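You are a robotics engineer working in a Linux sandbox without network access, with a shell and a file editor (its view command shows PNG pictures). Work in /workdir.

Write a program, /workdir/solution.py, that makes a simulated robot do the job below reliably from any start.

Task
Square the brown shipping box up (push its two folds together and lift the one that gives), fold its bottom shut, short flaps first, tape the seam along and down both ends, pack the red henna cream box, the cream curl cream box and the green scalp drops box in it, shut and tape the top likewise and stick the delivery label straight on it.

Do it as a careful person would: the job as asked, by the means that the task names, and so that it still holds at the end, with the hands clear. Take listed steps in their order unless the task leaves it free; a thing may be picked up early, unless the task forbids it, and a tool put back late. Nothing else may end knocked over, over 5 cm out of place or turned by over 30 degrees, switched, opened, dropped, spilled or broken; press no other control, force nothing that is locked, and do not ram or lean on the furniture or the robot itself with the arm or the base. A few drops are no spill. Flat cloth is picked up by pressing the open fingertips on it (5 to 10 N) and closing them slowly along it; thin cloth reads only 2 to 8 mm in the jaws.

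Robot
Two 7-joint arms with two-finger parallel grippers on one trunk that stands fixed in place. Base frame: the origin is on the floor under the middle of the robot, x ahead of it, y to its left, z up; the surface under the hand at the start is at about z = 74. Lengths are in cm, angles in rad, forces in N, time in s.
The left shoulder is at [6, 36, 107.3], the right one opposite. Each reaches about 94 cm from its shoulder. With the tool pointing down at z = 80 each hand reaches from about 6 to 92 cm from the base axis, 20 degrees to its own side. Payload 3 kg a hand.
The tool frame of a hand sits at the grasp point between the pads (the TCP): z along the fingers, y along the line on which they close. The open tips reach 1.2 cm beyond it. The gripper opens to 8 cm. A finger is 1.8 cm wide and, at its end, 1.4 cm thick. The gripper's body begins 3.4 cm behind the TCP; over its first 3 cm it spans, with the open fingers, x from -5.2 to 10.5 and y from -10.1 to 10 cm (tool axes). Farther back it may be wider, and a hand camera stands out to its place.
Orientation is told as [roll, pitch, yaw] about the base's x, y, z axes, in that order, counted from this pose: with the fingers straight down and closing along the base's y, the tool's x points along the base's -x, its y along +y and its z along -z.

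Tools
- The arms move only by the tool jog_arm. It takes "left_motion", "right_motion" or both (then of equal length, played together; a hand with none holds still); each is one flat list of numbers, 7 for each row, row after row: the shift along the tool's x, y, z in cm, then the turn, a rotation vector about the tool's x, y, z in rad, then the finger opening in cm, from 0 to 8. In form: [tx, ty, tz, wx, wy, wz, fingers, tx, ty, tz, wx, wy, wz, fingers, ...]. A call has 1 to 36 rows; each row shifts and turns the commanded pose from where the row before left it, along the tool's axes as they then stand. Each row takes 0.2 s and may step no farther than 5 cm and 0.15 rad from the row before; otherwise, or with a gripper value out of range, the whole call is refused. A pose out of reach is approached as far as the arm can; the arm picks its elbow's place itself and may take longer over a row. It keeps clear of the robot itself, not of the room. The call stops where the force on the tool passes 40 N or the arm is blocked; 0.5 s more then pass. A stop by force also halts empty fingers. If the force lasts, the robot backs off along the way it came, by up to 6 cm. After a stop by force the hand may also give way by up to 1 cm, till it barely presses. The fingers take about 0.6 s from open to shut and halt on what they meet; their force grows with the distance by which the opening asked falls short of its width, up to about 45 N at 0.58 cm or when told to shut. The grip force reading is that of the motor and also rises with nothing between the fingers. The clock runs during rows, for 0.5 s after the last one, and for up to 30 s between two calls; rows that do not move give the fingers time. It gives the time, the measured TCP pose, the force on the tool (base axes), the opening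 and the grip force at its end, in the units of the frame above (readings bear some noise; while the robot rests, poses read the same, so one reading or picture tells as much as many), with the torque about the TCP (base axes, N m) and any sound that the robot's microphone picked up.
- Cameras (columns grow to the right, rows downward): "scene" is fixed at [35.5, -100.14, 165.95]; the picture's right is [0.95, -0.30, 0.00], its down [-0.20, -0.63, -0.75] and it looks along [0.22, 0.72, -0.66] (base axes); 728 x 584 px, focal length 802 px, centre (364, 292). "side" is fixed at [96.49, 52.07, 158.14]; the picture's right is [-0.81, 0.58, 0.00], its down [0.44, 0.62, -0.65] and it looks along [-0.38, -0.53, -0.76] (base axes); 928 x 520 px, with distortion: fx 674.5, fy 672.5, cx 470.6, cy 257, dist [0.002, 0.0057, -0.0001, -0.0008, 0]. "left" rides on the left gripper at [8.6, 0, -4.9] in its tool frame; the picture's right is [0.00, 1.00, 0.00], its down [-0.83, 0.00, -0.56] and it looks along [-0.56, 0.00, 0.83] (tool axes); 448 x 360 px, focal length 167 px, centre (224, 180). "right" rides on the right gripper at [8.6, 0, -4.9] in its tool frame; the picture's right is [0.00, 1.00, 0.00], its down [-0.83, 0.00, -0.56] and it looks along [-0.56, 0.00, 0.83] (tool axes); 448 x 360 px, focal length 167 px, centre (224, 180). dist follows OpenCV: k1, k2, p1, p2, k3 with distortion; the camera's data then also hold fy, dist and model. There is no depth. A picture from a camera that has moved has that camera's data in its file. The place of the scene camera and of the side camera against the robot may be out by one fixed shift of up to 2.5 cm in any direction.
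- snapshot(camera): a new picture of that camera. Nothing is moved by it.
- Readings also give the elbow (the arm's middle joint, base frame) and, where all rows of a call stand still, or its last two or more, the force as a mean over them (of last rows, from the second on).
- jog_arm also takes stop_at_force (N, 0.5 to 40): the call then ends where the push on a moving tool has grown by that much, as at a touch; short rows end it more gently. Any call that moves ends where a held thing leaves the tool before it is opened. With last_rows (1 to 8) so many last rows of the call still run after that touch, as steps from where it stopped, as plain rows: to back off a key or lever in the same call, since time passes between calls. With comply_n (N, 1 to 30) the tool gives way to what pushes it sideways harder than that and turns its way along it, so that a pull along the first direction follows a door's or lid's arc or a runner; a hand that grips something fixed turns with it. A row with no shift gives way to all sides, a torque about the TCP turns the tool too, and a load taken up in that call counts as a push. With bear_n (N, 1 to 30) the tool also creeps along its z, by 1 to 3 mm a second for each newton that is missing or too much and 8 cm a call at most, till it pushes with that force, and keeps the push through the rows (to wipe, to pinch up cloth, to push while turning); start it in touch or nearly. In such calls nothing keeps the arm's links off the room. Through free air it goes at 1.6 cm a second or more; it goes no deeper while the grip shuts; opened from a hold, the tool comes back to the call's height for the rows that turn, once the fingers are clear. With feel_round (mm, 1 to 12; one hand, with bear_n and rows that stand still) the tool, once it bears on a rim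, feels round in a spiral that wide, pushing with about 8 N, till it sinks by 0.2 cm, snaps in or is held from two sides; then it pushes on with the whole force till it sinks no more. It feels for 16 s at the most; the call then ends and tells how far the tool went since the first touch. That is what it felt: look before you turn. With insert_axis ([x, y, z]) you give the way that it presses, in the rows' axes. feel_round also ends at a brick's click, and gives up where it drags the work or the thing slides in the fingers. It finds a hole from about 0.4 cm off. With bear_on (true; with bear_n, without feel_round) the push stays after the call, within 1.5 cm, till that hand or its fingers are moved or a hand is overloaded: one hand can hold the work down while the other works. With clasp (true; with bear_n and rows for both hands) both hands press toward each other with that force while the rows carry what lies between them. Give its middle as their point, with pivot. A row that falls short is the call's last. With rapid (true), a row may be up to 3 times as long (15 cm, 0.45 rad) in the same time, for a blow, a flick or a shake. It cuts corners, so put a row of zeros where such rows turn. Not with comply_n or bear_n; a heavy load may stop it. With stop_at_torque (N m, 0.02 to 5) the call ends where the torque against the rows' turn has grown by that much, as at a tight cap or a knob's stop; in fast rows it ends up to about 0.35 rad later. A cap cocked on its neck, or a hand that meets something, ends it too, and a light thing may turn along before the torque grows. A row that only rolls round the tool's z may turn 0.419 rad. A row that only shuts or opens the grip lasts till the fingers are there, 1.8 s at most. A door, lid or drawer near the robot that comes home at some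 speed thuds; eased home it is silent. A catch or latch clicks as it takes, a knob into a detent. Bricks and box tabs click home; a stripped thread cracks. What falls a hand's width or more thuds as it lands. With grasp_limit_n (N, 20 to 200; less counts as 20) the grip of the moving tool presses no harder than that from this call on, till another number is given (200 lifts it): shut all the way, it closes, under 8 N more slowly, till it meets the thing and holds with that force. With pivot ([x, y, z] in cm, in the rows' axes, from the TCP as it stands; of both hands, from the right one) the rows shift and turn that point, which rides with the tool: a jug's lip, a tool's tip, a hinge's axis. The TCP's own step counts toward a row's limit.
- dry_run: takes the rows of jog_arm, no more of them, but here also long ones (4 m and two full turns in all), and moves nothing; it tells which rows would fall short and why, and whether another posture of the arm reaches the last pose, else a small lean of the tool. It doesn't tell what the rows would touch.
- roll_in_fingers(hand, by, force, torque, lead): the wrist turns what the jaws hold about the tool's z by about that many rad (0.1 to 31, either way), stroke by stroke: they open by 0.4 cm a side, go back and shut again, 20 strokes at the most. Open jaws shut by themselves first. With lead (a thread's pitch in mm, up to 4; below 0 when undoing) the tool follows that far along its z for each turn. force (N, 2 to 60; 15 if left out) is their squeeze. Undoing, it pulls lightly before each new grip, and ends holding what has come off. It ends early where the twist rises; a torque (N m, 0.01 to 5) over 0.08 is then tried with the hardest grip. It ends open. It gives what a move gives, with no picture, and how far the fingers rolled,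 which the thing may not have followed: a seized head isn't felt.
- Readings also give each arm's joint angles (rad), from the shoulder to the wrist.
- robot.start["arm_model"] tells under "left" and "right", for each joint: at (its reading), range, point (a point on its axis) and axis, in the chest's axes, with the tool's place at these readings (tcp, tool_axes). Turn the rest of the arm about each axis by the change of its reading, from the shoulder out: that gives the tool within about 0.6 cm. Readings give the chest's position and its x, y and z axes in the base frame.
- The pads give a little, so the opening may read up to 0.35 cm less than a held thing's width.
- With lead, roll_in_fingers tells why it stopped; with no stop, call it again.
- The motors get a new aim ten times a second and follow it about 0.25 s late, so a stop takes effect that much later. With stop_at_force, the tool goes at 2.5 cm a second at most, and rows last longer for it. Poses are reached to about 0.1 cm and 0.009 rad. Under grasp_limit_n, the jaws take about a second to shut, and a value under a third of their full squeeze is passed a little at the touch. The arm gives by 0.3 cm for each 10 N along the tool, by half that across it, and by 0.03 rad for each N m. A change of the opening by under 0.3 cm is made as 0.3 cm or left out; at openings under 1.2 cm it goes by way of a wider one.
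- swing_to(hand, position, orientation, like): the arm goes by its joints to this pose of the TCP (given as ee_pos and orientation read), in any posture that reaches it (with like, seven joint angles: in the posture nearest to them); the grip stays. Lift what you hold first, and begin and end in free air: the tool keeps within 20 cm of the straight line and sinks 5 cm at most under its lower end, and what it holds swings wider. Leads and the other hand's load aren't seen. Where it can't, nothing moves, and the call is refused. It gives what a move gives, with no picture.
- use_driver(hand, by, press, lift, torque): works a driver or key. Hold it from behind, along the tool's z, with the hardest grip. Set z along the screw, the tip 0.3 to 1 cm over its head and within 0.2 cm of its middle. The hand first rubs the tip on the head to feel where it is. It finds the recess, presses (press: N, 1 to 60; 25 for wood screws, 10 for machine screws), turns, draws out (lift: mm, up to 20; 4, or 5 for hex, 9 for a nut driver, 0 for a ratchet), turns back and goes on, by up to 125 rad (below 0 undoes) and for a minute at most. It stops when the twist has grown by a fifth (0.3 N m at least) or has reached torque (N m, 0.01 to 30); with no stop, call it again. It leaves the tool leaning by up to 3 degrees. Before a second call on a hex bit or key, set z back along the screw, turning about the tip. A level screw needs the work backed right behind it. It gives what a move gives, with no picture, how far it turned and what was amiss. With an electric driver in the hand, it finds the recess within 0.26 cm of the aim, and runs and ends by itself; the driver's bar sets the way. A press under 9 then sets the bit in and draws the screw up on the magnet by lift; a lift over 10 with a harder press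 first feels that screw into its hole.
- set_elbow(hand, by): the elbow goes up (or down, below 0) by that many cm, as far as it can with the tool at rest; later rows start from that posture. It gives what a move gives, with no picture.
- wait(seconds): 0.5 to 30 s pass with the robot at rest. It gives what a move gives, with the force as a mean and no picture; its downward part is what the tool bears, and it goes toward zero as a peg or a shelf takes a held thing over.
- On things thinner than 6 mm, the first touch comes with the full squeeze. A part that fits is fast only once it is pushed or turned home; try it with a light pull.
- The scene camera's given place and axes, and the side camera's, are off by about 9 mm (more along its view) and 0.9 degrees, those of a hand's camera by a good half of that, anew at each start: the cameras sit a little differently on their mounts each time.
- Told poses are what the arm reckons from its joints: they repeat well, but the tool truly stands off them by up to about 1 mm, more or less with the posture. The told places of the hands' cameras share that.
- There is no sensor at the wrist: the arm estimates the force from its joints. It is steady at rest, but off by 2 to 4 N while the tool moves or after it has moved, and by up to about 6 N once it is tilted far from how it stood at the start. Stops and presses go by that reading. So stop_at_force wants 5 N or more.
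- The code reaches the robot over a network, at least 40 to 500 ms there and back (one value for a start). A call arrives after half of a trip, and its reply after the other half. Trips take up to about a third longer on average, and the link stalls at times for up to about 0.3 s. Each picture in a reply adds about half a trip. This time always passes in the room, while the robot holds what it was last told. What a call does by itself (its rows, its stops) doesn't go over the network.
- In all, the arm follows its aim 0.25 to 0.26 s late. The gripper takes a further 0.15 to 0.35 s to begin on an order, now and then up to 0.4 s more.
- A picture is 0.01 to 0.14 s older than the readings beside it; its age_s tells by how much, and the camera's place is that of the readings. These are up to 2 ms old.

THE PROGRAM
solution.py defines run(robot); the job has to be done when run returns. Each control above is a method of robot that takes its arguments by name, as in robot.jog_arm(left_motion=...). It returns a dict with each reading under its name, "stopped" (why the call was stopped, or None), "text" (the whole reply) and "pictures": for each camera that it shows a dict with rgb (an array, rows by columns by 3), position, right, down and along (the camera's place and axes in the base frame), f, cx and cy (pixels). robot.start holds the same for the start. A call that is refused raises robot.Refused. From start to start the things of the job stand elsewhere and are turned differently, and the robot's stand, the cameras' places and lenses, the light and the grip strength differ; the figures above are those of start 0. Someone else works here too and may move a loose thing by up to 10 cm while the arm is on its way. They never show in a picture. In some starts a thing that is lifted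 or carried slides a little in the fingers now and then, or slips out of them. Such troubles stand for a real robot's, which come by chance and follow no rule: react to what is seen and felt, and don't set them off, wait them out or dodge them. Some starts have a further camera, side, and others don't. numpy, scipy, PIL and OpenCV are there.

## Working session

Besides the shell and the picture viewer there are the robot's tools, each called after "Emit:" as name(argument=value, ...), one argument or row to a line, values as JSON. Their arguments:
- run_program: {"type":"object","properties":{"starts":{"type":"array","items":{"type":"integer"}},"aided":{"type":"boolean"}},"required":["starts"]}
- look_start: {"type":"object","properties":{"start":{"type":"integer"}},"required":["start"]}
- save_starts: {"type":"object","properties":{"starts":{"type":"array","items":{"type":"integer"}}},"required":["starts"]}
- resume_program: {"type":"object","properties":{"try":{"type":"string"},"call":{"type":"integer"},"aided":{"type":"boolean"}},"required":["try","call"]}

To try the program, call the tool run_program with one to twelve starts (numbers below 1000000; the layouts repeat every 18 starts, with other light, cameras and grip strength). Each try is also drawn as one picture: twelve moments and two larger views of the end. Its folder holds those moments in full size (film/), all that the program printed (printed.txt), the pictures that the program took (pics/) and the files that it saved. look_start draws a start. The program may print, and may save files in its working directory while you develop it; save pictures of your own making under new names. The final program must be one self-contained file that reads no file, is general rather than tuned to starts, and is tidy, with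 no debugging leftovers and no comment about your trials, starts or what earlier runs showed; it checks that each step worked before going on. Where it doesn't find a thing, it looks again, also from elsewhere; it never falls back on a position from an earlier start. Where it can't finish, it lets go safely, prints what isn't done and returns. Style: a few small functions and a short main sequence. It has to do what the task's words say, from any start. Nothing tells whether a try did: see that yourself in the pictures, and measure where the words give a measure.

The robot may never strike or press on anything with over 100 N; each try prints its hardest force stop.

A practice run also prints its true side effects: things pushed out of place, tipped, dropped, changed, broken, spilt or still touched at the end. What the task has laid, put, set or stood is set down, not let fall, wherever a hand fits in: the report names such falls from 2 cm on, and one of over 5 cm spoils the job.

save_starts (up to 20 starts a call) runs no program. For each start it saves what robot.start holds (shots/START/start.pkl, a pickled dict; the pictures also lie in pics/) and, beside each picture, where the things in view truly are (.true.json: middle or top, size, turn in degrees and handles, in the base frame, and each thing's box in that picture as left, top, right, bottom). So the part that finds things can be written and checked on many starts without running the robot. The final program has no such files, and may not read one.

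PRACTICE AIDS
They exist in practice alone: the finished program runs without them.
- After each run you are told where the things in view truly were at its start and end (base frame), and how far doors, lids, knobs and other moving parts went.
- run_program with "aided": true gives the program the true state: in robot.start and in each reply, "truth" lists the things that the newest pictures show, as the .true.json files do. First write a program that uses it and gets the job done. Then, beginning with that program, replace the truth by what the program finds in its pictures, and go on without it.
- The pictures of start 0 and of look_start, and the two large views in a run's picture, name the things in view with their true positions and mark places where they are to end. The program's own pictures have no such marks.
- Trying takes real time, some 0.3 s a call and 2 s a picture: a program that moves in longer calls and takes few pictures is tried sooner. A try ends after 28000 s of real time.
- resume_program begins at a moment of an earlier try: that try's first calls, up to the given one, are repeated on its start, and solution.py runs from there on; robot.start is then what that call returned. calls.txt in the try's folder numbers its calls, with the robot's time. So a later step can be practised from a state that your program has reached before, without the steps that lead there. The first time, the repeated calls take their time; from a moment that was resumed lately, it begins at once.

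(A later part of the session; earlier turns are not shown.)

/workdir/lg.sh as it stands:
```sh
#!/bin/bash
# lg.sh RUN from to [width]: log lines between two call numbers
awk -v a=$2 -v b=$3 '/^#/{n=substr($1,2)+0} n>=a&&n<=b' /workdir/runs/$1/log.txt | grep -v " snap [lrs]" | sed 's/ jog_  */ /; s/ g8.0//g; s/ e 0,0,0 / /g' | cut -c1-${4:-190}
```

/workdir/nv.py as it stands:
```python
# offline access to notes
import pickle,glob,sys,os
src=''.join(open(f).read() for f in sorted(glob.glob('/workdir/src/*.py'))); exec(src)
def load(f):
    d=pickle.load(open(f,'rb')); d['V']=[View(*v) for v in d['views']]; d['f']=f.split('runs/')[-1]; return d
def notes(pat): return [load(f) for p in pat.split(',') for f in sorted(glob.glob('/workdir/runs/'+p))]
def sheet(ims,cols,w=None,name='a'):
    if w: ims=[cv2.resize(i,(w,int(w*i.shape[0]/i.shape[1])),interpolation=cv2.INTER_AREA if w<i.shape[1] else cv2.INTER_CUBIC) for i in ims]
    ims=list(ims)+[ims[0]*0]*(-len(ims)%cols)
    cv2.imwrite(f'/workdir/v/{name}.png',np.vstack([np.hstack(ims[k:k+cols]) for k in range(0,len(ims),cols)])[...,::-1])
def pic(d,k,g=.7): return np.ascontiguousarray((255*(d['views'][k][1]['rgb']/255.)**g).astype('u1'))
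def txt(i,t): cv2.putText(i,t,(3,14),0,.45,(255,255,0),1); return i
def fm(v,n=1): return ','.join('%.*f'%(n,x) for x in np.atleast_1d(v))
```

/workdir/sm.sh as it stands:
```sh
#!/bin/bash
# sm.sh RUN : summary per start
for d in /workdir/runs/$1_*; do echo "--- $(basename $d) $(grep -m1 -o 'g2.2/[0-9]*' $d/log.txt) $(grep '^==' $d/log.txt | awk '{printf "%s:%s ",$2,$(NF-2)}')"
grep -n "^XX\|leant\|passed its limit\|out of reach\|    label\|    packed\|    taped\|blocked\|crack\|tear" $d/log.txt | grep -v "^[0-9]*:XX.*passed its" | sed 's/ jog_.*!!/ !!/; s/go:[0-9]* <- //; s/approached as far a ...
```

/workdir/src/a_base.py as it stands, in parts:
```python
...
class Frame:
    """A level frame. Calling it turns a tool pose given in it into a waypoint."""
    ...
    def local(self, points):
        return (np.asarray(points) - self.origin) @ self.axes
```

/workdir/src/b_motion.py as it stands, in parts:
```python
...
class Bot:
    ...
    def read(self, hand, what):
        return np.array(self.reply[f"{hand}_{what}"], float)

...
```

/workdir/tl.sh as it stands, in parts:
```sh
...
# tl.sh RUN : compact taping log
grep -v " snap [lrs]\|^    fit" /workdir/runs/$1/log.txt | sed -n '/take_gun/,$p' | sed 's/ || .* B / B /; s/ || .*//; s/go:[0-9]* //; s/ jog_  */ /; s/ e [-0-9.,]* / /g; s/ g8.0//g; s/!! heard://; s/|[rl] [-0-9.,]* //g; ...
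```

Emit:
run_program(
  starts=[73,74,78,80,82,89,90,99],
  aided=true,
)

```text
start 73: the program ran to its end; ended at 828 s after 419 calls; force stops 0; side effects: none; picture: runs/089_start73/film.png
truly, at the start (base frame, cm): brown shipping box middle [69.0, -17.9, 74.2], turned -93.0 degrees; red henna cream box middle [62.5, 2.3, 75.8], turned 80.0 degrees; brown shipping box inside top [64.6, -17.7, 82.8], turned -93.0 degrees; cream curl cream box middle [41.1, -1.3, 75.9], turned 84.0 degrees; green scalp drops box middle [51.5, 15.9, 75.8], turned -81.0 degrees; delivery label middle [81.5, 8.8, 81.5], turned -119.0 degrees; brown shipping box back bottom flap middle [58.7, -34.3, 75.2], turned to 0.0 degrees (shut 90.0, open 0.0); brown shipping box front bottom flap middle [59.7, -17.4, 74.2], turned to 0.0 degrees (shut 90.0, open 0.0); brown shipping box left bottom flap middle [60.3, -13.9, 74.9], turned to 0.0 degrees (shut 90.0, open 0.0); brown shipping box right bottom flap middle [58.9, -37.9, 74.5], turned to -0.0 degrees (shut 90.0, open 0.0); brown shipping box back wall middle [68.1, -34.9, 75.2], turned to 178.0 degrees (shut 90.0, open 0.0); brown shipping box left wall middle [69.2, -14.4, 74.9], turned to 2.0 degrees (shut 90.0, open 0.0); brown shipping box right wall middle [67.9, -38.4, 74.5], turned to 2.0 degrees (shut 90.0, open 0.0); label feeder middle [83.8, 7.6, 77.7], turned -119.0 degrees; brown shipping box back top flap middle [77.4, -35.4, 75.2], turned to 0.0 degrees (shut 90.0, open 0.0); brown shipping box front top flap middle [78.4, -18.5, 74.2], turned to 0.0 degrees (shut 90.0, open 0.0)
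truly, at the end (base frame, cm): brown shipping box middle [58.5, -23.1, 79.2], turned -150.0 degrees; red henna cream box middle [53.8, -15.7, 80.1], turned 31.0 degrees; brown shipping box inside top [54.2, -15.6, 74.8], turned -150.0 degrees; cream curl cream box middle [55.9, -14.4, 76.5], turned 30.0 degrees; green scalp drops box middle [51.2, -17.0, 76.4], turned -150.0 degrees; delivery label middle [56.5, -18.7, 84.5], turned -60.0 degrees; brown shipping box right top flap middle [47.1, -19.5, 83.9], turned to 90.0 degrees (shut 90.0, open 0.0); brown shipping box front top flap middle [56.3, -19.3, 84.3], turned to 90.2 degrees (shut 90.0, open 0.0); brown shipping box right wall middle [43.4, -21.7, 79.2], turned to 88.6 degrees (shut 90.0, open 0.0); brown shipping box back top flap middle [51.6, -11.9, 84.3], turned to 90.2 degrees (shut 90.0, open 0.0); brown shipping box back wall middle [49.5, -8.2, 79.2], turned to 91.4 degrees (shut 90.0, open 0.0)
truly, parts that move: brown shipping box back bottom flap turns from 90 (shut) to 0 (open) degrees: 0 at the start, -3.3 to 90.5 on the way, 90 at the end; brown shipping box front bottom flap turns from 90 (shut) to 0 (open) degrees: 0 at the start, -4.4 to 90.4 on the way, 90 at the end; brown shipping box left bottom flap turns from 90 (shut) to 0 (open) degrees: 0 at the start, 0 to 148.6 on the way, 89.7 at the end; brown shipping box right bottom flap turns from 90 (shut) to 0 (open) degrees: -0 at the start, -0 to 145.5 on the way, 89.7 at the end; brown shipping box back wall turns from 90 (shut) to 0 (open) degrees: 178 at the start, 81.6 to 178 on the way, 91.4 at the end; brown shipping box left wall turns from 90 (shut) to 0 (open) degrees: 2 at the start, 2 to 98.4 on the way, 88.6 at the end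; brown shipping box right wall turns from 90 (shut) to 0 (open) degrees: 2 at the start, 2 to 98.4 on the way, 88.6 at the end; brown shipping box back top flap turns from 90 (shut) to 0 (open) degrees: 0 at the start, -0.9 to 90.3 on the way, 90.2 at the end
done 419 828.0

start 74: the program ran to its end; ended at 922 s after 492 calls; force stops 0; side effects: none; picture: runs/089_start74/film.png
truly, at the start (base frame, cm): brown shipping box middle [70.6, -16.3, 74.2], turned -79.0 degrees; red henna cream box middle [55.9, 2.2, 75.8], turned -84.0 degrees; brown shipping box inside top [66.2, -17.2, 82.8], turned -79.0 degrees; cream curl cream box middle [44.5, 21.7, 75.9], turned -123.0 degrees; green scalp drops box middle [70.7, 22.1, 75.8], turned 92.0 degrees; delivery label middle [80.2, 10.6, 81.5], turned -77.0 degrees; brown shipping box front bottom flap middle [61.4, -18.1, 74.2], turned to 0.0 degrees (shut 90.0, open 0.0); brown shipping box left bottom flap middle [61.1, -14.6, 74.9], turned to 0.0 degrees (shut 90.0, open 0.0); brown shipping box back bottom flap middle [64.5, -34.8, 75.2], turned to 0.0 degrees (shut 90.0, open 0.0); brown shipping box left wall middle [69.9, -12.9, 74.9], turned to 2.0 degrees (shut 90.0, open 0.0); brown shipping box right bottom flap middle [65.6, -38.1, 74.5], turned to -0.0 degrees (shut 90.0, open 0.0); brown shipping box back wall middle [73.8, -33.0, 75.2], turned to 178.0 degrees (shut 90.0, open 0.0); brown shipping box right wall middle [74.4, -36.5, 74.5], turned to 2.0 degrees (shut 90.0, open 0.0); brown shipping box left top flap middle [78.7, -11.2, 74.9], turned to 0.0 degrees (shut 90.0, open 0.0); brown shipping box front top flap middle [79.8, -14.6, 74.2], turned to 0.0 degrees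 (shut 90.0, open 0.0); red tape gun middle [53.6, -48.6, 76.9], turned -14.0 degrees
truly, at the end (base frame, cm): brown shipping box middle [58.6, -23.1, 79.2], turned -149.0 degrees; red henna cream box middle [53.8, -15.9, 80.1], turned -148.0 degrees; brown shipping box inside top [54.2, -15.7, 74.8], turned -149.0 degrees; cream curl cream box middle [55.8, -14.7, 76.5], turned -149.0 degrees; green scalp drops box middle [51.1, -17.4, 76.5], turned -149.0 degrees; delivery label middle [56.4, -19.2, 84.5], turned -59.0 degrees; red tape gun middle [52.4, -49.6, 76.9], turned -12.0 degrees; brown shipping box right top flap middle [47.1, -19.7, 83.9], turned to 90.0 degrees (shut 90.0, open 0.0); brown shipping box front top flap middle [56.4, -19.4, 84.3], turned to 90.2 degrees (shut 90.0, open 0.0); brown shipping box right wall middle [43.5, -22.0, 79.2], turned to 88.1 degrees (shut 90.0, open 0.0); brown shipping box back top flap middle [51.5, -12.2, 84.3], turned to 90.2 degrees (shut 90.0, open 0.0); brown shipping box back wall middle [49.3, -8.4, 79.2], turned to 91.9 degrees (shut 90.0, open 0.0)
truly, parts that move: brown shipping box front bottom flap turns from 90 (shut) to 0 (open) degrees: 0 at the start, -4.2 to 90.4 on the way, 90 at the end; brown shipping box left bottom flap turns from 90 (shut) to 0 (open) degrees: 0 at the start, 0 to 146 on the way, 89.7 at the end; brown shipping box back bottom flap turns from 90 (shut) to 0 (open) degrees: 0 at the start, -8.9 to 90.5 on the way, 90 at the end; brown shipping box left wall turns from 90 (shut) to 0 (open) degrees: 2 at the start, 2 to 102.6 on the way, 88.1 at the end; brown shipping box right bottom flap turns from 90 (shut) to 0 (open) degrees: -0 at the start, -0 to 147.9 on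 the way, 89.9 at the end; brown shipping box back wall turns from 90 (shut) to 0 (open) degrees: 178 at the start, 77.4 to 178 on the way, 91.9 at the end; brown shipping box right wall turns from 90 (shut) to 0 (open) degrees: 2 at the start, 2 to 102.6 on the way, 88.1 at the end; brown shipping box left top flap turns from 90 (shut) to 0 (open) degrees: 0 at the start, 0 to 147.3 on the way, 90 at the end
step 2 call 89 trouble: something lies beside the flap
step 2 call 107 trouble: something lies beside the flap
step 9 call 325 trouble: the red slipped out of the hand
done 492 921.9

start 78: the program ran to its end; ended at 977 s after 446 calls; force stops 0; side effects: none; picture: runs/089_start78/film.png
truly, at the start (base frame, cm): red henna cream box middle [67.5, -5.2, 75.8], turned -112.0 degrees; brown shipping box inside top [73.9, -28.3, 82.8], turned 165.0 degrees; cream curl cream box middle [52.9, 6.6, 75.9], turned 174.0 degrees; green scalp drops box middle [58.5, 23.1, 75.8], turned 142.0 degrees; delivery label middle [80.2, 2.7, 81.5], turned -93.0 degrees; brown shipping box back wall middle [56.4, -28.3, 75.2], turned to 178.0 degrees (shut 90.0, open 0.0); brown shipping box right bottom flap middle [55.2, -18.7, 74.5], turned to -0.0 degrees (shut 90.0, open 0.0); brown shipping box back bottom flap middle [58.7, -19.2, 75.2], turned to 0.0 degrees (shut 90.0, open 0.0); brown shipping box right top flap middle [50.7, -36.1, 74.5], turned to -0.0 degrees (shut 90.0, open 0.0); brown shipping box back top flap middle [54.0, -37.4, 75.2], turned to 0.0 degrees (shut 90.0, open 0.0); label feeder middle [82.8, 2.6, 77.7], turned -93.0 degrees; brown shipping box front bottom flap middle [75.2, -23.5, 74.2], turned to 0.0 degrees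 (shut 90.0, open 0.0)
truly, at the end (base frame, cm): brown shipping box middle [56.9, -23.9, 79.2], turned -165.0 degrees; red henna cream box middle [54.5, -15.5, 80.1], turned -163.0 degrees; brown shipping box inside top [54.7, -15.5, 74.8], turned -165.0 degrees; cream curl cream box middle [56.7, -15.1, 76.5], turned -165.0 degrees; green scalp drops box middle [51.3, -16.6, 76.5], turned -165.0 degrees; delivery label middle [55.7, -19.5, 84.5], turned -75.0 degrees; brown shipping box front top flap middle [55.8, -19.7, 84.3], turned to 90.2 degrees (shut 90.0, open 0.0); brown shipping box right top flap middle [46.8, -17.5, 83.9], turned to 89.9 degrees (shut 90.0, open 0.0); brown shipping box right wall middle [42.6, -18.8, 79.2], turned to 88.0 degrees (shut 90.0, open 0.0); red tape gun middle [71.8, -58.7, 76.9], turned 32.0 degrees; brown shipping box back wall middle [51.8, -7.3, 79.2], turned to 92.0 degrees (shut 90.0, open 0.0); brown shipping box back top flap middle [53.0, -11.5, 84.3], turned to 90.2 degrees (shut 90.0, open 0.0); brown shipping box left top flap middle [62.0, -13.7, 83.9], turned to 89.9 degrees (shut 90.0, open 0.0); brown shipping box front bottom flap middle [55.8, -19.7, 74.2], turned to 90.0 degrees (shut 90.0, open 0.0)
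truly, parts that move: brown shipping box back wall turns from 90 (shut) to 0 (open) degrees: 178 at the start, 80.1 to 178 on the way, 92 at the end; brown shipping box right bottom flap turns from 90 (shut) to 0 (open) degrees: -0 at the start, -0 to 147.9 on the way, 89.9 at the end; brown shipping box back bottom flap turns from 90 (shut) to 0 (open) degrees: 0 at the start, -6 to 90.6 on the way, 90 at the end; brown shipping box right top flap turns from 90 (shut) to 0 (open) degrees: -0 at the start, -0 to 148.2 on the way, 89.9 at the end; brown shipping box back top flap turns from 90 (shut) to 0 (open) degrees: 0 at the start, -1.5 to 90.3 on the way, 90.2 at the end; brown shipping box front bottom flap turns from 90 (shut) to 0 (open) degrees: 0 at the start, -4.8 to 90.5 on the way, 90 at the end; brown shipping box front top flap turns from 90 (shut) to 0 (open) degrees: 0 at the start, -1.2 to 90.3 on the way, 90.2 at the end; brown shipping box left top flap turns from 90 (shut) to 0 (open) degrees: 0 at the start, 0 to 148.2 on the way, 89.9 at the end
step 1 call 40 trouble: the fingers did not pass the red carton
done 446 977.0

start 80: the program ran to its end; ended at 813 s after 470 calls; force stops 1, the hardest at 40 N; side effects: none; picture: runs/089_start80/film.png
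truly, at the start (base frame, cm): red henna cream box middle [77.5, 14.9, 75.8], turned -92.0 degrees; brown shipping box inside top [60.0, -21.5, 82.8], turned -142.0 degrees; cream curl cream box middle [63.4, -0.2, 75.9], turned -105.0 degrees; green scalp drops box middle [59.2, 12.4, 75.8], turned 29.0 degrees; delivery label middle [89.0, -1.4, 81.5], turned -66.0 degrees; brown shipping box back bottom flap middle [43.6, -28.2, 75.2], turned to 0.0 degrees (shut 90.0, open 0.0); brown shipping box right bottom flap middle [41.1, -30.7, 74.5], turned to -0.0 degrees (shut 90.0, open 0.0); brown shipping box back wall middle [49.5, -35.6, 75.2], turned to 178.0 degrees (shut 90.0, open 0.0); brown shipping box right wall middle [46.7, -37.8, 74.5], turned to 2.0 degrees (shut 90.0, open 0.0); brown shipping box back top flap middle [55.3, -42.9, 75.2], turned to 0.0 degrees (shut 90.0, open 0.0); brown shipping box right top flap middle [52.3, -44.8, 74.5], turned to -0.0 degrees (shut 90.0, open 0.0); brown shipping box front bottom flap middle [57.0, -17.7, 74.2], turned to 0.0 degrees (shut 90.0, open 0.0); brown shipping box left bottom flap middle [60.0, -15.8, 74.9], turned to 0.0 degrees (shut 90.0, open 0.0); brown shipping box left wall middle [65.5, -22.9, 74.9], turned to 2.0 degrees (shut 90.0, open 0.0); brown shipping box front top flap middle [68.6, -32.4, 74.2], turned to 0.0 degrees (shut 90.0, open 0.0); label feeder middle [91.3, -0.4, 77.7], turned -66.0 degrees
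truly, at the end (base frame, cm): brown shipping box middle [50.7, -24.5, 79.2], turned 159.0 degrees; red henna cream box middle [53.7, -16.1, 80.1], turned 161.0 degrees; brown shipping box inside top [53.8, -16.4, 74.8], turned 159.0 degrees; cream curl cream box middle [55.9, -16.9, 76.5], turned 160.0 degrees; delivery label middle [52.2, -19.9, 84.5], turned -111.0 degrees; brown shipping box front top flap middle [52.3, -20.5, 84.3], turned to 90.2 degrees (shut 90.0, open 0.0); brown shipping box left top flap middle [60.8, -19.2, 83.9], turned to 89.9 degrees (shut 90.0, open 0.0); brown shipping box right top flap middle [46.2, -13.4, 83.9], turned to 89.9 degrees (shut 90.0, open 0.0); brown shipping box left wall middle [64.9, -20.6, 79.2], turned to 87.9 degrees (shut 90.0, open 0.0); red tape gun middle [73.2, -61.7, 76.9], turned 11.0 degrees; brown shipping box back top flap middle [54.8, -12.1, 84.3], turned to 90.2 degrees (shut 90.0, open 0.0); brown shipping box front bottom flap middle [52.3, -20.5, 74.2], turned to 90.0 degrees (shut 90.0, open 0.0); brown shipping box back wall middle [56.3, -8.1, 79.2], turned to 92.1 degrees (shut 90.0, open 0.0)
truly, parts that move: brown shipping box back bottom flap turns from 90 (shut) to 0 (open) degrees: 0 at the start, -3.2 to 90.5 on the way, 90 at the end; brown shipping box right bottom flap turns from 90 (shut) to 0 (open) degrees: -0 at the start, -0 to 145.3 on the way, 89.7 at the end; brown shipping box back wall turns from 90 (shut) to 0 (open) degrees: 178 at the start, 81.9 to 178 on the way, 92.1 at the end; brown shipping box right wall turns from 90 (shut) to 0 (open) degrees: 2 at the start, 2 to 98.1 on the way, 87.9 at the end; brown shipping box back top flap turns from 90 (shut) to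 0 (open) degrees: 0 at the start, 0 to 90.2 on the way, 90.2 at the end; brown shipping box right top flap turns from 90 (shut) to 0 (open) degrees: -0 at the start, -0 to 147.2 on the way, 89.9 at the end; brown shipping box front bottom flap turns from 90 (shut) to 0 (open) degrees: 0 at the start, -4.5 to 90.3 on the way, 90 at the end; brown shipping box left bottom flap turns from 90 (shut) to 0 (open) degrees: 0 at the start, 0 to 145.9 on the way, 89.7 at the end
step 1 call 40 trouble: the fingers did not pass the cream carton
step 12 call 442 trouble: stopped in row 1 (right hand): the force on the tool passed its limit at 40 N (the readings are from after the stop); the commanded pose is now the measured one
done 470 812.6

start 82: the program ran to its end; ended at 840 s after 410 calls; force stops 0; side effects: none; picture: runs/089_start82/film.png
truly, at the start (base frame, cm): brown shipping box middle [57.6, -13.3, 74.2], turned -75.0 degrees; red henna cream box middle [57.1, 4.2, 75.8], turned -89.0 degrees; brown shipping box inside top [53.3, -14.4, 82.8], turned -75.0 degrees; cream curl cream box middle [52.4, 17.6, 75.9], turned 50.0 degrees; green scalp drops box middle [67.0, 35.8, 75.8], turned 93.0 degrees; delivery label middle [76.6, 8.7, 81.5], turned -55.0 degrees; brown shipping box left wall middle [56.7, -9.9, 74.9], turned to 2.0 degrees (shut 90.0, open 0.0); brown shipping box front top flap middle [66.7, -10.9, 74.2], turned to 0.0 degrees (shut 90.0, open 0.0); brown shipping box left top flap middle [65.4, -7.6, 74.9], turned to 0.0 degrees (shut 90.0, open 0.0); brown shipping box front bottom flap middle [48.5, -15.7, 74.2], turned to 0.0 degrees (shut 90.0, open 0.0); brown shipping box left bottom flap middle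 [48.0, -12.2, 74.9], turned to 0.0 degrees (shut 90.0, open 0.0); brown shipping box back wall middle [62.0, -29.7, 75.2], turned to 178.0 degrees (shut 90.0, open 0.0); brown shipping box back top flap middle [71.0, -27.3, 75.2], turned to 0.0 degrees (shut 90.0, open 0.0); brown shipping box back bottom flap middle [52.9, -32.1, 75.2], turned to 0.0 degrees (shut 90.0, open 0.0); brown shipping box right wall middle [62.9, -33.1, 74.5], turned to 2.0 degrees (shut 90.0, open 0.0); brown shipping box right top flap middle [71.6, -30.8, 74.5], turned to -0.0 degrees (shut 90.0, open 0.0)
truly, at the end (base frame, cm): brown shipping box middle [54.8, -27.7, 79.2], turned 179.0 degrees; red henna cream box middle [54.9, -18.7, 80.1], turned -180.0 degrees; brown shipping box inside top [54.9, -19.0, 74.8], turned 179.0 degrees; cream curl cream box middle [57.1, -18.7, 76.5], turned -2.0 degrees; delivery label middle [54.5, -23.1, 84.5], turned -91.0 degrees; brown shipping box front top flap middle [54.9, -23.4, 84.3], turned to 90.2 degrees (shut 90.0, open 0.0); brown shipping box right top flap middle [46.9, -18.9, 83.9], turned to 89.9 degrees (shut 90.0, open 0.0); red tape gun middle [68.6, -49.0, 76.9], turned 3.0 degrees; brown shipping box left top flap middle [62.7, -19.2, 83.9], turned to 89.9 degrees (shut 90.0, open 0.0); brown shipping box right wall middle [42.6, -18.9, 79.2], turned to 89.0 degrees (shut 90.0, open 0.0); brown shipping box back top flap middle [54.7, -14.7, 84.3], turned to 90.2 degrees (shut 90.0, open 0.0); brown shipping box front bottom flap middle [54.9, -23.4, 74.2], turned to 90.0 degrees (shut 90.0, open 0.0); brown shipping box right bottom flap middle [46.9, -18.9, 74.5], turned to 89.7 degrees (shut 90.0, open 0.0); brown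 shipping box left wall middle [67.0, -19.1, 79.2], turned to 89.0 degrees (shut 90.0, open 0.0)
truly, parts that move: brown shipping box left wall turns from 90 (shut) to 0 (open) degrees: 2 at the start, 2 to 99.7 on the way, 89 at the end; brown shipping box front top flap turns from 90 (shut) to 0 (open) degrees: 0 at the start, -1.6 to 90.3 on the way, 90.2 at the end; brown shipping box left top flap turns from 90 (shut) to 0 (open) degrees: 0 at the start, -1.4 to 148.2 on the way, 89.9 at the end; brown shipping box front bottom flap turns from 90 (shut) to 0 (open) degrees: 0 at the start, -4.1 to 90.4 on the way, 90 at the end; brown shipping box left bottom flap turns from 90 (shut) to 0 (open) degrees: 0 at the start, 0 to 146.1 on the way, 89.7 at the end; brown shipping box back wall turns from 90 (shut) to 0 (open) degrees: 178 at the start, 80.3 to 178 on the way, 91 at the end; brown shipping box back top flap turns from 90 (shut) to 0 (open) degrees: 0 at the start, -1.1 to 90.3 on the way, 90.2 at the end; brown shipping box back bottom flap turns from 90 (shut) to 0 (open) degrees: 0 at the start, -5.3 to 90.4 on the way, 90 at the end
done 410 839.7

start 89: the program ran to its end; ended at 887 s after 442 calls; force stops 1, the hardest at 40 N; side effects: none; picture: runs/089_start89/film.png
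truly, at the start (base frame, cm): brown shipping box middle [51.9, -19.2, 74.2], turned -79.0 degrees; red henna cream box middle [60.0, 1.6, 75.8], turned -78.0 degrees; brown shipping box inside top [47.5, -20.0, 82.8], turned -79.0 degrees; cream curl cream box middle [61.8, 16.0, 75.9], turned -104.0 degrees; green scalp drops box middle [55.6, 29.2, 75.8], turned -158.0 degrees; delivery label middle [79.0, 4.9, 81.5], turned -64.0 degrees; brown shipping box back wall middle [55.2, -35.8, 75.2], turned to 178.0 degrees (shut 90.0, open 0.0); brown shipping box back top flap middle [64.4, -34.0, 75.2], turned to 0.0 degrees (shut 90.0, open 0.0); brown shipping box left wall middle [51.3, -15.7, 74.9], turned to 2.0 degrees (shut 90.0, open 0.0); brown shipping box front top flap middle [61.1, -17.4, 74.2], turned to 0.0 degrees (shut 90.0, open 0.0); brown shipping box left top flap middle [60.1, -14.0, 74.9], turned to 0.0 degrees (shut 90.0, open 0.0); brown shipping box right wall middle [55.9, -39.3, 74.5], turned to 2.0 degrees (shut 90.0, open 0.0); brown shipping box right top flap middle [64.7, -37.5, 74.5], turned to -0.0 degrees (shut 90.0, open 0.0); brown shipping box back bottom flap middle [46.0, -37.6, 75.2], turned to 0.0 degrees (shut 90.0, open 0.0); brown shipping box front bottom flap middle [42.7, -21.0, 74.2], turned to 0.0 degrees (shut 90.0, open 0.0); brown shipping box left bottom flap middle [42.4, -17.4, 74.9], turned to 0.0 degrees (shut 90.0, open 0.0)
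truly, at the end (base frame, cm): brown shipping box middle [54.3, -24.6, 79.2], turned -150.0 degrees; red henna cream box middle [49.8, -17.3, 80.1], turned -149.0 degrees; brown shipping box inside top [50.0, -17.1, 74.8], turned -150.0 degrees; cream curl cream box middle [51.8, -15.8, 76.5], turned -150.0 degrees; green scalp drops box middle [47.2, -18.6, 76.4], turned -151.0 degrees; delivery label middle [51.8, -20.6, 84.5], turned -61.0 degrees; red tape gun middle [57.0, -58.2, 76.9], turned 17.0 degrees; brown shipping box front top flap middle [52.2, -20.8, 84.3], turned to 90.2 degrees (shut 90.0, open 0.0); brown shipping box right top flap middle [43.1, -21.0, 83.9], turned to 89.9 degrees (shut 90.0, open 0.0); brown shipping box right wall middle [39.3, -23.1, 79.2], turned to 89.1 degrees (shut 90.0, open 0.0); brown shipping box back top flap middle [47.7, -13.4, 84.3], turned to 90.2 degrees (shut 90.0, open 0.0); brown shipping box left top flap middle [56.8, -13.2, 83.9], turned to 89.9 degrees (shut 90.0, open 0.0); brown shipping box right bottom flap middle [43.1, -21.0, 74.5], turned to 89.7 degrees (shut 90.0, open 0.0); brown shipping box front bottom flap middle [52.2, -20.8, 74.2], turned to 90.0 degrees (shut 90.0, open 0.0)
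truly, parts that move: brown shipping box back wall turns from 90 (shut) to 0 (open) degrees: 178 at the start, 81.8 to 178 on the way, 90.9 at the end; brown shipping box back top flap turns from 90 (shut) to 0 (open) degrees: 0 at the start, -1.5 to 90.3 on the way, 90.2 at the end; brown shipping box left wall turns from 90 (shut) to 0 (open) degrees: 2 at the start, 2 to 98.2 on the way, 89.1 at the end; brown shipping box front top flap turns from 90 (shut) to 0 (open) degrees: 0 at the start, -0.6 to 90.3 on the way, 90.2 at the end; brown shipping box left top flap turns from 90 (shut) to 0 (open) degrees: 0 at the start, -0.9 to 148.2 on the way, 89.9 at the end; brown shipping box right wall turns from 90 (shut) to 0 (open) degrees: 2 at the start, 2 to 98.2 on the way, 89.1 at the end; brown shipping box right top flap turns from 90 (shut) to 0 (open) degrees: -0 at the start, -0 to 146.1 on the way, 89.9 at the end; brown shipping box back bottom flap turns from 90 (shut) to 0 (open) degrees: 0 at the start, -3.5 to 90.6 on the way, 90 at the end
step 7 call 214 trouble: stopped in row 1 (left hand): the force on the tool passed its limit at 40 N (the readings are from after the stop); the commanded pose is now the measured one
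done 442 887.2

start 90: the program ran to its end; ended at 774 s after 400 calls; force stops 0; side effects: none; picture: runs/089_start90/film.png
truly, at the start (base frame, cm): brown shipping box middle [58.4, -13.1, 74.2], turned -175.0 degrees; red henna cream box middle [56.9, 7.8, 75.8], turned -102.0 degrees; brown shipping box inside top [58.0, -8.7, 82.8], turned -175.0 degrees; cream curl cream box middle [54.7, 16.6, 75.9], turned -81.0 degrees; green scalp drops box middle [60.2, 32.4, 75.8], turned 177.0 degrees; delivery label middle [75.4, 3.5, 81.5], turned -58.0 degrees; brown shipping box left top flap middle [62.6, -21.8, 74.9], turned to 0.0 degrees (shut 90.0, open 0.0); brown shipping box left wall middle [61.9, -12.8, 74.9], turned to 2.0 degrees (shut 90.0, open 0.0); brown shipping box front top flap middle [59.2, -22.5, 74.2], turned to 0.0 degrees (shut 90.0, open 0.0); brown shipping box left bottom flap middle [61.2, -3.9, 74.9], turned to 0.0 degrees (shut 90.0, open 0.0); brown shipping box front bottom flap middle [57.6, -3.8, 74.2], turned to 0.0 degrees (shut 90.0, open 0.0); brown shipping box back top flap middle [42.2, -23.8, 75.2], turned to 0.0 degrees (shut 90.0, open 0.0); label feeder middle [77.6, 4.8, 77.7], turned -58.0 degrees; brown shipping box back wall middle [41.5, -14.5, 75.2], turned to 178.0 degrees (shut 90.0, open 0.0); brown shipping box back bottom flap middle [40.7, -5.1, 75.2], turned to 0.0 degrees (shut 90.0, open 0.0); brown shipping box right top flap middle [38.7, -23.7, 74.5], turned to -0.0 degrees (shut 90.0, open 0.0)
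truly, at the end (base frame, cm): brown shipping box middle [50.4, -29.4, 79.2], turned 160.0 degrees; red henna cream box middle [53.4, -20.9, 80.1], turned 161.0 degrees; brown shipping box inside top [53.4, -21.3, 74.8], turned 160.0 degrees; cream curl cream box middle [55.4, -22.1, 76.5], turned 159.0 degrees; green scalp drops box middle [50.2, -20.0, 76.5], turned 160.0 degrees; delivery label middle [51.5, -24.9, 84.5], turned -111.0 degrees; brown shipping box front top flap middle [51.9, -25.4, 84.3], turned to 90.2 degrees (shut 90.0, open 0.0); brown shipping box left top flap middle [60.6, -24.0, 83.9], turned to 89.9 degrees (shut 90.0, open 0.0); brown shipping box right top flap middle [45.9, -18.4, 83.9], turned to 89.9 degrees (shut 90.0, open 0.0); brown shipping box back top flap middle [54.6, -17.0, 84.3], turned to 90.2 degrees (shut 90.0, open 0.0); red tape gun middle [67.1, -59.6, 76.9], turned 2.0 degrees; brown shipping box left wall middle [64.7, -25.4, 79.2], turned to 88.7 degrees (shut 90.0, open 0.0); brown shipping box front bottom flap middle [51.9, -25.4, 74.2], turned to 90.0 degrees (shut 90.0, open 0.0); brown shipping box right wall middle [41.8, -17.0, 79.2], turned to 88.7 degrees (shut 90.0, open 0.0); brown shipping box left bottom flap middle [60.6, -24.0, 74.5], turned to 89.7 degrees (shut 90.0, open 0.0)
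truly, parts that move: brown shipping box left top flap turns from 90 (shut) to 0 (open) degrees: 0 at the start, 0 to 147.8 on the way, 89.9 at the end; brown shipping box left wall turns from 90 (shut) to 0 (open) degrees: 2 at the start, 2 to 99.8 on the way, 88.7 at the end; brown shipping box front top flap turns from 90 (shut) to 0 (open) degrees: 0 at the start, -0.6 to 90.2 on the way, 90.2 at the end; brown shipping box left bottom flap turns from 90 (shut) to 0 (open) degrees: 0 at the start, 0 to 149.1 on the way, 89.7 at the end; brown shipping box front bottom flap turns from 90 (shut) to 0 (open) degrees: 0 at the start, -4.2 to 90.3 on the way, 90 at the end; brown shipping box back top flap turns from 90 (shut) to 0 (open) degrees: 0 at the start, -2 to 90.3 on the way, 90.2 at the end; brown shipping box back wall turns from 90 (shut) to 0 (open) degrees: 178 at the start, 80.2 to 178 on the way, 91.3 at the end; brown shipping box back bottom flap turns from 90 (shut) to 0 (open) degrees: 0 at the start, -5.3 to 90.4 on the way, 90 at the end
done 400 773.6

start 99: the program ran to its end; ended at 691 s after 367 calls; force stops 0; side effects: none; picture: runs/089_start99/film.png
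truly, at the start (base frame, cm): brown shipping box middle [71.3, -13.0, 74.2], turned -119.0 degrees; red henna cream box middle [57.2, 6.6, 75.8], turned 89.0 degrees; brown shipping box inside top [67.4, -10.9, 82.8], turned -119.0 degrees; cream curl cream box middle [58.1, 18.9, 75.9], turned -94.0 degrees; green scalp drops box middle [55.3, 30.1, 75.8], turned -72.0 degrees; delivery label middle [78.4, 14.7, 81.5], turned -72.0 degrees; brown shipping box back bottom flap middle [54.9, -23.4, 75.2], turned to 0.0 degrees (shut 90.0, open 0.0); brown shipping box right bottom flap middle [53.5, -26.6, 74.5], turned to -0.0 degrees (shut 90.0, open 0.0); brown shipping box back wall middle [63.1, -27.9, 75.2], turned to 178.0 degrees (shut 90.0, open 0.0); brown shipping box front bottom flap middle [63.1, -8.5, 74.2], turned to 0.0 degrees (shut 90.0, open 0.0); brown shipping box left bottom flap middle [65.1, -5.6, 74.9], turned to 0.0 degrees (shut 90.0, open 0.0); brown shipping box right wall middle [61.4, -31.0, 74.5], turned to 2.0 degrees (shut 90.0, open 0.0); brown shipping box left wall middle [73.0, -10.0, 74.9], turned to 2.0 degrees (shut 90.0, open 0.0); brown shipping box back top flap middle [71.3, -32.4, 75.2], turned to 0.0 degrees (shut 90.0, open 0.0); brown shipping box right top flap middle [69.2, -35.3, 74.5], turned to -0.0 degrees (shut 90.0, open 0.0); label feeder middle [80.8, 15.5, 77.7], turned -72.0 degrees
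truly, at the end (base frame, cm): brown shipping box middle [47.1, -24.3, 79.2], turned 150.0 degrees; red henna cream box middle [51.0, -16.5, 80.2], turned -28.0 degrees; brown shipping box inside top [51.4, -16.8, 74.8], turned 150.0 degrees; cream curl cream box middle [52.7, -17.4, 76.4], turned 151.0 degrees; green scalp drops box middle [47.5, -14.2, 76.5], turned -33.0 degrees; delivery label middle [78.4, 14.7, 81.5], turned -72.0 degrees; brown shipping box front top flap middle [47.5, -23.7, 88.6], turned to 8.9 degrees (shut 90.0, open 0.0); brown shipping box left top flap middle [58.0, -20.7, 83.5], turned to 94.9 degrees (shut 90.0, open 0.0); brown shipping box back top flap middle [55.2, -9.0, 88.6], turned to 1.5 degrees (shut 90.0, open 0.0); brown shipping box left wall middle [61.8, -22.7, 79.2], turned to 88.0 degrees (shut 90.0, open 0.0); red tape gun middle [72.5, -48.9, 76.9], turned 33.0 degrees; brown shipping box right top flap middle [44.3, -12.6, 84.8], turned to 78.7 degrees (shut 90.0, open 0.0); brown shipping box front bottom flap middle [49.3, -20.6, 74.2], turned to 90.0 degrees (shut 90.0, open 0.0); brown shipping box left bottom flap middle [57.9, -20.6, 74.5], turned to 89.7 degrees (shut 90.0, open 0.0)
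truly, parts that move: brown shipping box back bottom flap turns from 90 (shut) to 0 (open) degrees: 0 at the start, -3 to 90.5 on the way, 90 at the end; brown shipping box right bottom flap turns from 90 (shut) to 0 (open) degrees: -0 at the start, -0 to 146.1 on the way, 89.9 at the end; brown shipping box back wall turns from 90 (shut) to 0 (open) degrees: 178 at the start, 83.1 to 178 on the way, 92 at the end; brown shipping box front bottom flap turns from 90 (shut) to 0 (open) degrees: 0 at the start, -4.6 to 90.5 on the way, 90 at the end; brown shipping box left bottom flap turns from 90 (shut) to 0 (open) degrees: 0 at the start, 0 to 146.4 on the way, 89.7 at the end; brown shipping box right wall turns from 90 (shut) to 0 (open) degrees: 2 at the start, 2 to 96.9 on the way, 88 at the end; brown shipping box left wall turns from 90 (shut) to 0 (open) degrees: 2 at the start, 2 to 96.9 on the way, 88 at the end; brown shipping box back top flap turns from 90 (shut) to 0 (open) degrees: 0 at the start, -1.5 to 2.2 on the way, 1.5 at the end
step 10 call 282 trouble: the long flaps jammed
step 10 call 302 trouble: the long flaps jammed
step 10 call 322 trouble: the long flaps jammed
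step 10 call 342 trouble: the long flaps jammed
step 10 call 362 trouble: the long flaps jammed
FAILED 10 folding the top call 367
```

```bash
cd /workdir; ./sm.sh 089 130 | grep -v "^P\|taped True True\|^    label"; ./lg.sh 089_start99 264 283 200 | sed 's/ e [-0-9.,]* / /g; s/(the readings.*stop)//' 
```

```text
--- 089_start73 g2.2/33 0:0 1:15 2:78 3:102 4:114 5:137 6:192 7:223 8:249 9:275 10:301 11:323 12:378 13:415 
--- 089_start74 g2.2/43 0:0 1:15 2:73 3:133 4:145 5:167 6:225 7:256 8:282 9:311 10:374 11:396 12:451 13:488 
XX bend_flap:878 <- square_up:910 Trouble('something lies beside the flap')
XX bend_flap:878 <- square_up:910 Trouble('something lies beside the flap')
XX pick:813 <- pack_carton:1251 <- <lambda>:1371 Trouble('the red slipped out of the hand')
--- 089_start78 g2.2/39 0:0 1:15 2:89 3:113 4:125 5:148 6:203 7:234 8:268 9:294 10:320 11:342 12:397 13:442 
XX pick:808 <- make_room:845 Trouble('the fingers did not pass the red carton')
--- 089_start80 g2.2/28 0:0 1:15 2:101 3:125 4:137 5:159 6:214 7:245 8:271 9:297 10:323 11:346 12:401 13:466 
XX pick:808 <- make_room:845 Trouble('the fingers did not pass the cream carton')
#442 stick_label:1325 !! stopped in row 1 (right hand): F passed its limit at 40 N 
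--- 089_start82 g2.2/32 0:0 1:15 2:61 3:85 4:97 5:120 6:175 7:206 8:232 9:258 10:284 11:306 12:361 13:406 
--- 089_start89 g2.2/25 0:0 1:15 2:49 3:73 4:85 5:107 6:162 7:193 8:263 9:289 10:315 11:337 12:392 13:438 
#214 pick:809 !! stopped in row 1 (left hand): F passed its limit at 40 N 
--- 089_start90 g2.2/38 0:0 1:15 2:44 3:68 4:80 5:102 6:157 7:188 8:222 9:248 10:274 11:296 12:351 13:396 
--- 089_start99 g2.2/33 0:0 1:15 2:44 3:68 4:80 5:103 6:158 7:189 8:215 9:241 10:267 
XX fold_long_flaps:986 <- fold_flaps:998 Trouble('the long flaps jammed')
XX fold_long_flaps:986 <- fold_flaps:998 Trouble('the long flaps jammed')
XX fold_long_flaps:986 <- fold_flaps:998 Trouble('the long flaps jammed')
XX fold_long_flaps:986 <- fold_flaps:998 Trouble('the long flaps jammed')
XX fold_long_flaps:986 <- fold_flaps:998 Trouble('the long flaps jammed')
#264 pack_carton:1265 |l 54.1,-17.2,87.2 F 0,1,-1 g6.1
#265 packed:1233 |l 54.1,-17.2,97.3 F 1,-1,-2 g6.1
#266 packed:1234 |l 54.1,-17.3,97.2 F 0,0,-2 g6.1
    packed -0.3,0 89.7 0.855072463768116
== 10 folding the top call 267 t 485
#268 watch:725 |l 54.0,-17.2,98.7 F -1,0,-2 g6.1 |r 48.0,-48.0,108.0 F -1,1,1
#269 watch:726 |l 52.1,6.8,102.7 F 0,-2,-3 |r 52.1,-36.3,102.7 F -1,-1,0
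    box 84.25 55.1,-14.8,-21.1,-2.5,-0.8,-0.5,-1.0,-0.7 q0.71 err 0.1,0.1,-0.1,-0.3
#272 fold_short_flaps:969 |l 36.3,-10.3,89.9 F 2,0,0 |r 73.9,-19.2,90.0 F 0,0,1
#273 fold_short_flaps:970 |l 43.5,-13.1,81.9 F -1,0,2 |r 66.8,-16.4,81.8 F 2,2,6 || W=88 lt=122 rt=120 B 52.4,-23.2,79.2 y160 t90
#274 fold_short_flaps:972 |l 43.8,-13.0,81.9 F 5,-2,4 g3.9/19 |r 66.5,-16.4,81.5 F -3,2,1 g2.7 || W=88 lt=156 rt=130 B 51.4,-22.9,79.2 y158 t90
#275 fold_short_flaps:973 wait 
#276 fold_short_flaps:974 |l 40.4,-11.8,96.8 F 1,-0,-1 |r 69.8,-17.6,96.7 F 0,1,0 || W=88 lt=91 rt=77 B 51.5,-22.9,79.2 y158 t90
#277 watch:725 |l 40.5,-11.9,98.7 F 1,0,-1 |r 69.8,-17.7,98.7 F 1,1,1
#278 watch:726 |l 52.1,6.8,102.8 F 1,0,-1 |r 52.1,-36.3,102.7 F 1,0,1
    box 84.25 54.6,-14.7,-22.6,-2.2,90.0,89.9,1.7,-0.3 q0.87 err 0.1,0.1,-0.6,-0.6
#281 fold_long_flaps:984 |l 59.4,-3.0,91.8 F 0,1,0 |r 49.8,-26.4,91.7 F 0,2,2
#282 fold_long_flaps:985 |l 58.3,-6.1,91.5 F 1,5,0 |r 51.4,-23.0,91.5 F -2,-2,3 !! stopped in row 6 (right hand): F changed by as much as was asked || W=88 ft=18 lt=91 rt
XX fold_long_flaps:986 <- fold_flaps:998 Trouble('the long flaps jammed')
```

```bash
cd /workdir; for f in runs/08[269]*/log.txt; do awk -v r=$(echo $f | cut -d/ -f2) '/fold_short_flaps/ && /^#/ {n++; if(n%5==2||n%5==3||n%5==0){s=$0; g=""; while(match(s,/ g[0-9.\/]+/)){g=g substr(s,RSTART,RLENGTH); s=substr(s,RSTART+RLENGTH)}; if(n%5!=3)g=""; s=$0; t=""; while(match(s,/ [lr][tb]=[0-9]+/)){t=t substr(s,RSTART,RLENGTH); s=substr(s,RSTART+RLENGTH)}; if(n>5) o=o g t " |"}} END{if(o)print r,o}' $f; done
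```

```text
082_start54  lt=121 rt=122 | g2.6 g2.6 lt=146 rt=148 | lt=84 rt=85 |
082_start58  lt=121 rt=122 | g2.7 g2.7 lt=147 rt=148 | lt=86 rt=87 |
082_start59  | g8.0 g8.0 lt=122 rt=120 | |
082_start61  | g8.0 g8.0 lt=120 rt=121 | lt=149 rt=149 | lt=88 rt=88 |
082_start65  lb=100 rb=100 | g8.0 g8.0 | lt=148 rt=148 | lt=87 rt=87 |
082_start69  lb=107 rb=108 | g8.0 g8.0 | lt=147 rt=148 | lt=87 rt=87 |
082_start70  | g8.0 g8.0 lt=121 rt=120 | |
086_start13  lt=121 rt=121 | g2.7 g2.7 lt=146 rt=147 | lt=85 rt=85 |
086_start65  | g8.0 g8.0 lt=123 rt=121 | |
086_start75  lt=120 rt=122 | g2.6 g2.6 lt=146 rt=149 | lt=86 rt=87 |
086_start80  lt=120 rt=121 | g2.7 g2.7 lt=145 rt=146 | lt=85 rt=85 |
086_start82  lt=121 rt=120 | g2.7 g2.6 lt=147 rt=147 | lt=86 rt=86 |
086_start84  lt=121 rt=121 | g2.7 g2.7 lt=147 rt=146 | lt=86 rt=86 |
089_start73  | g8.0 g8.0 lt=121 rt=121 | |
089_start74  lt=121 rt=122 | g2.5 g2.6 lt=147 rt=149 | lt=87 rt=88 |
089_start78  | g8.0 g8.0 lt=122 rt=121 | |
089_start80  lt=120 rt=120 | g2.7 g2.6 lt=146 rt=143 | |
089_start82  | g8.0 g8.0 lt=122 rt=120 | |
089_start89  lt=122 rt=121 | g2.6 g2.7 lt=148 rt=146 | lt=86 rt=85 |
089_start90  lt=121 rt=122 | g2.7 g2.7 lt=148 rt=148 | lt=86 rt=86 |
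089_start99  | g8.0 g8.0 lt=122 rt=120 | | | g8.0 g8.0 lt=122 rt=122 | | | g8.0 g8.0 lt=121 rt=124 | | | g8.0 g8.0 lt=120 rt=123 | | | g8.0 g8.0 lt=118 rt=123 | |
```

```bash
cd /workdir; grep "    packed" runs/089_start99/log.txt;  ./lg.sh 089_start99 228 238 160 | grep -v "^    fit"| sed 's/ || .*//; s/(the readings.*stop)//' | tail -7; ./lg.sh 089_start99 259 264 160 | sed 's/ || .*//; s/(the readings.*stop)//'; python3 - <<'E'
exec(open('/workdir/nv.py').read())
ds=notes('089_start99/n*_packed*')+notes('089_start99/n280_box*')
for d in ds:
    b=d['true']['box']; F=Frame(*b[:3]); print(d['f'],[(k.split()[0],fm(F.local(t['centre'])),round(t['yaw']-b[2]),t['tilt'],t['n']) for k,t in d['truth'].items() if k.endswith(('cream box','drops box'))])
sheet([pic(d,0) for d in ds],4,400)
E
```

```text
    packed -3.8,-1.4 89.8 0.5434782608695652
    packed 1.6,-0.1 90.3 0.9473684210526315
    packed -0.3,0 89.7 0.855072463768116
#231 pack_carton:1255 |l 60.6,18.9,99.2 e -0.1,0,0 F 0,0,-3 g4.4/19 H 2.5,0,1.3 t0
#232 pack_carton:1256 |l 53.9,-17.2,99.1 e -0.2,0,-0.2 F 2,0,-3 g4.4/19 H 2.5,0,1.4 t0
#234 pack_carton:1258 |l 53.9,-17.2,91.2 e -0.2,0.1,-0.1 F -1,0,-1 g4.4/19 H 2.6,0,1.4 t0
#235 pack_carton:1259 |l 55.7,-17.9,80.8 e -0.2,0.1,-0.2 F 0,1,-2 g4.4/19 H 2.6,-0.1,1.3 t4
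#236 pack_carton:1260 |l 55.7,-17.9,78.4 e -0.2,0.1,-0.1 F 0,1,-2 g4.4/20 H 2.6,0,1.4 t4
#237 pack_carton:1263 |l 55.7,-17.9,78.4 e -0.2,0.1,-0.1 F 1,2,-2 g5.5
#238 pack_carton:1265 |l 53.9,-17.2,87.1 e -0.2,0.1,-0.2 F 1,0,-1 g5.5
#260 pack_carton:1258 |l 53.9,-17.2,91.2 e -0.2,0.1,-0.1 F 1,0,-2 g5.0/19 H 2.6,0.1,1.3 t0
#261 pack_carton:1259 |l 53.9,-17.2,83.8 e -0.2,0.1,-0.1 F 1,0,-2 g5.0/19 H 2.6,0.1,1.3 t0
#262 pack_carton:1260 |l 53.9,-17.2,81.5 e -0.2,0.1,0.1 F 3,0,0 g5.0/18 !! stopped in row 1 (left hand): F changed by as much as was asked H 2.6,0,1.3 t0
#263 pack_carton:1263 |l 53.9,-17.2,81.5 F 2,0,1 g6.1
#264 pack_carton:1265 |l 54.1,-17.2,87.2 e 0,0.1,0 F 0,1,-1 g6.1
089_start99/n215_packed.pkl [('red', '-26.2,26.4,75.8', -9, 0, 215), ('cream', '-9.3,32.8,75.9', -73, 0, 215), ('green', '-3.9,0.3,76.5', 0, 0, 215)]
089_start99/n241_packed.pkl [('red', '-26.2,26.3,75.8', -9, 0, 241), ('cream', '1.8,0.1,76.5', 180, 5, 241), ('green', '-4.4,0.3,76.5', -3, 0, 241)]
089_start99/n267_packed.pkl [('red', '-0.2,0.1,80.2', -1, 1, 267), ('cream', '1.8,0.1,76.5', 180, 5, 267), ('green', '-4.4,0.3,76.5', -3, 0, 267)]
089_start99/n280_box.pkl [('red', '-0.3,0.1,80.2', -1, 1, 280), ('cream', '1.7,0.0,76.5', 180, 5, 280), ('green', '-4.4,0.4,76.5', -4, 0, 280)]
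```

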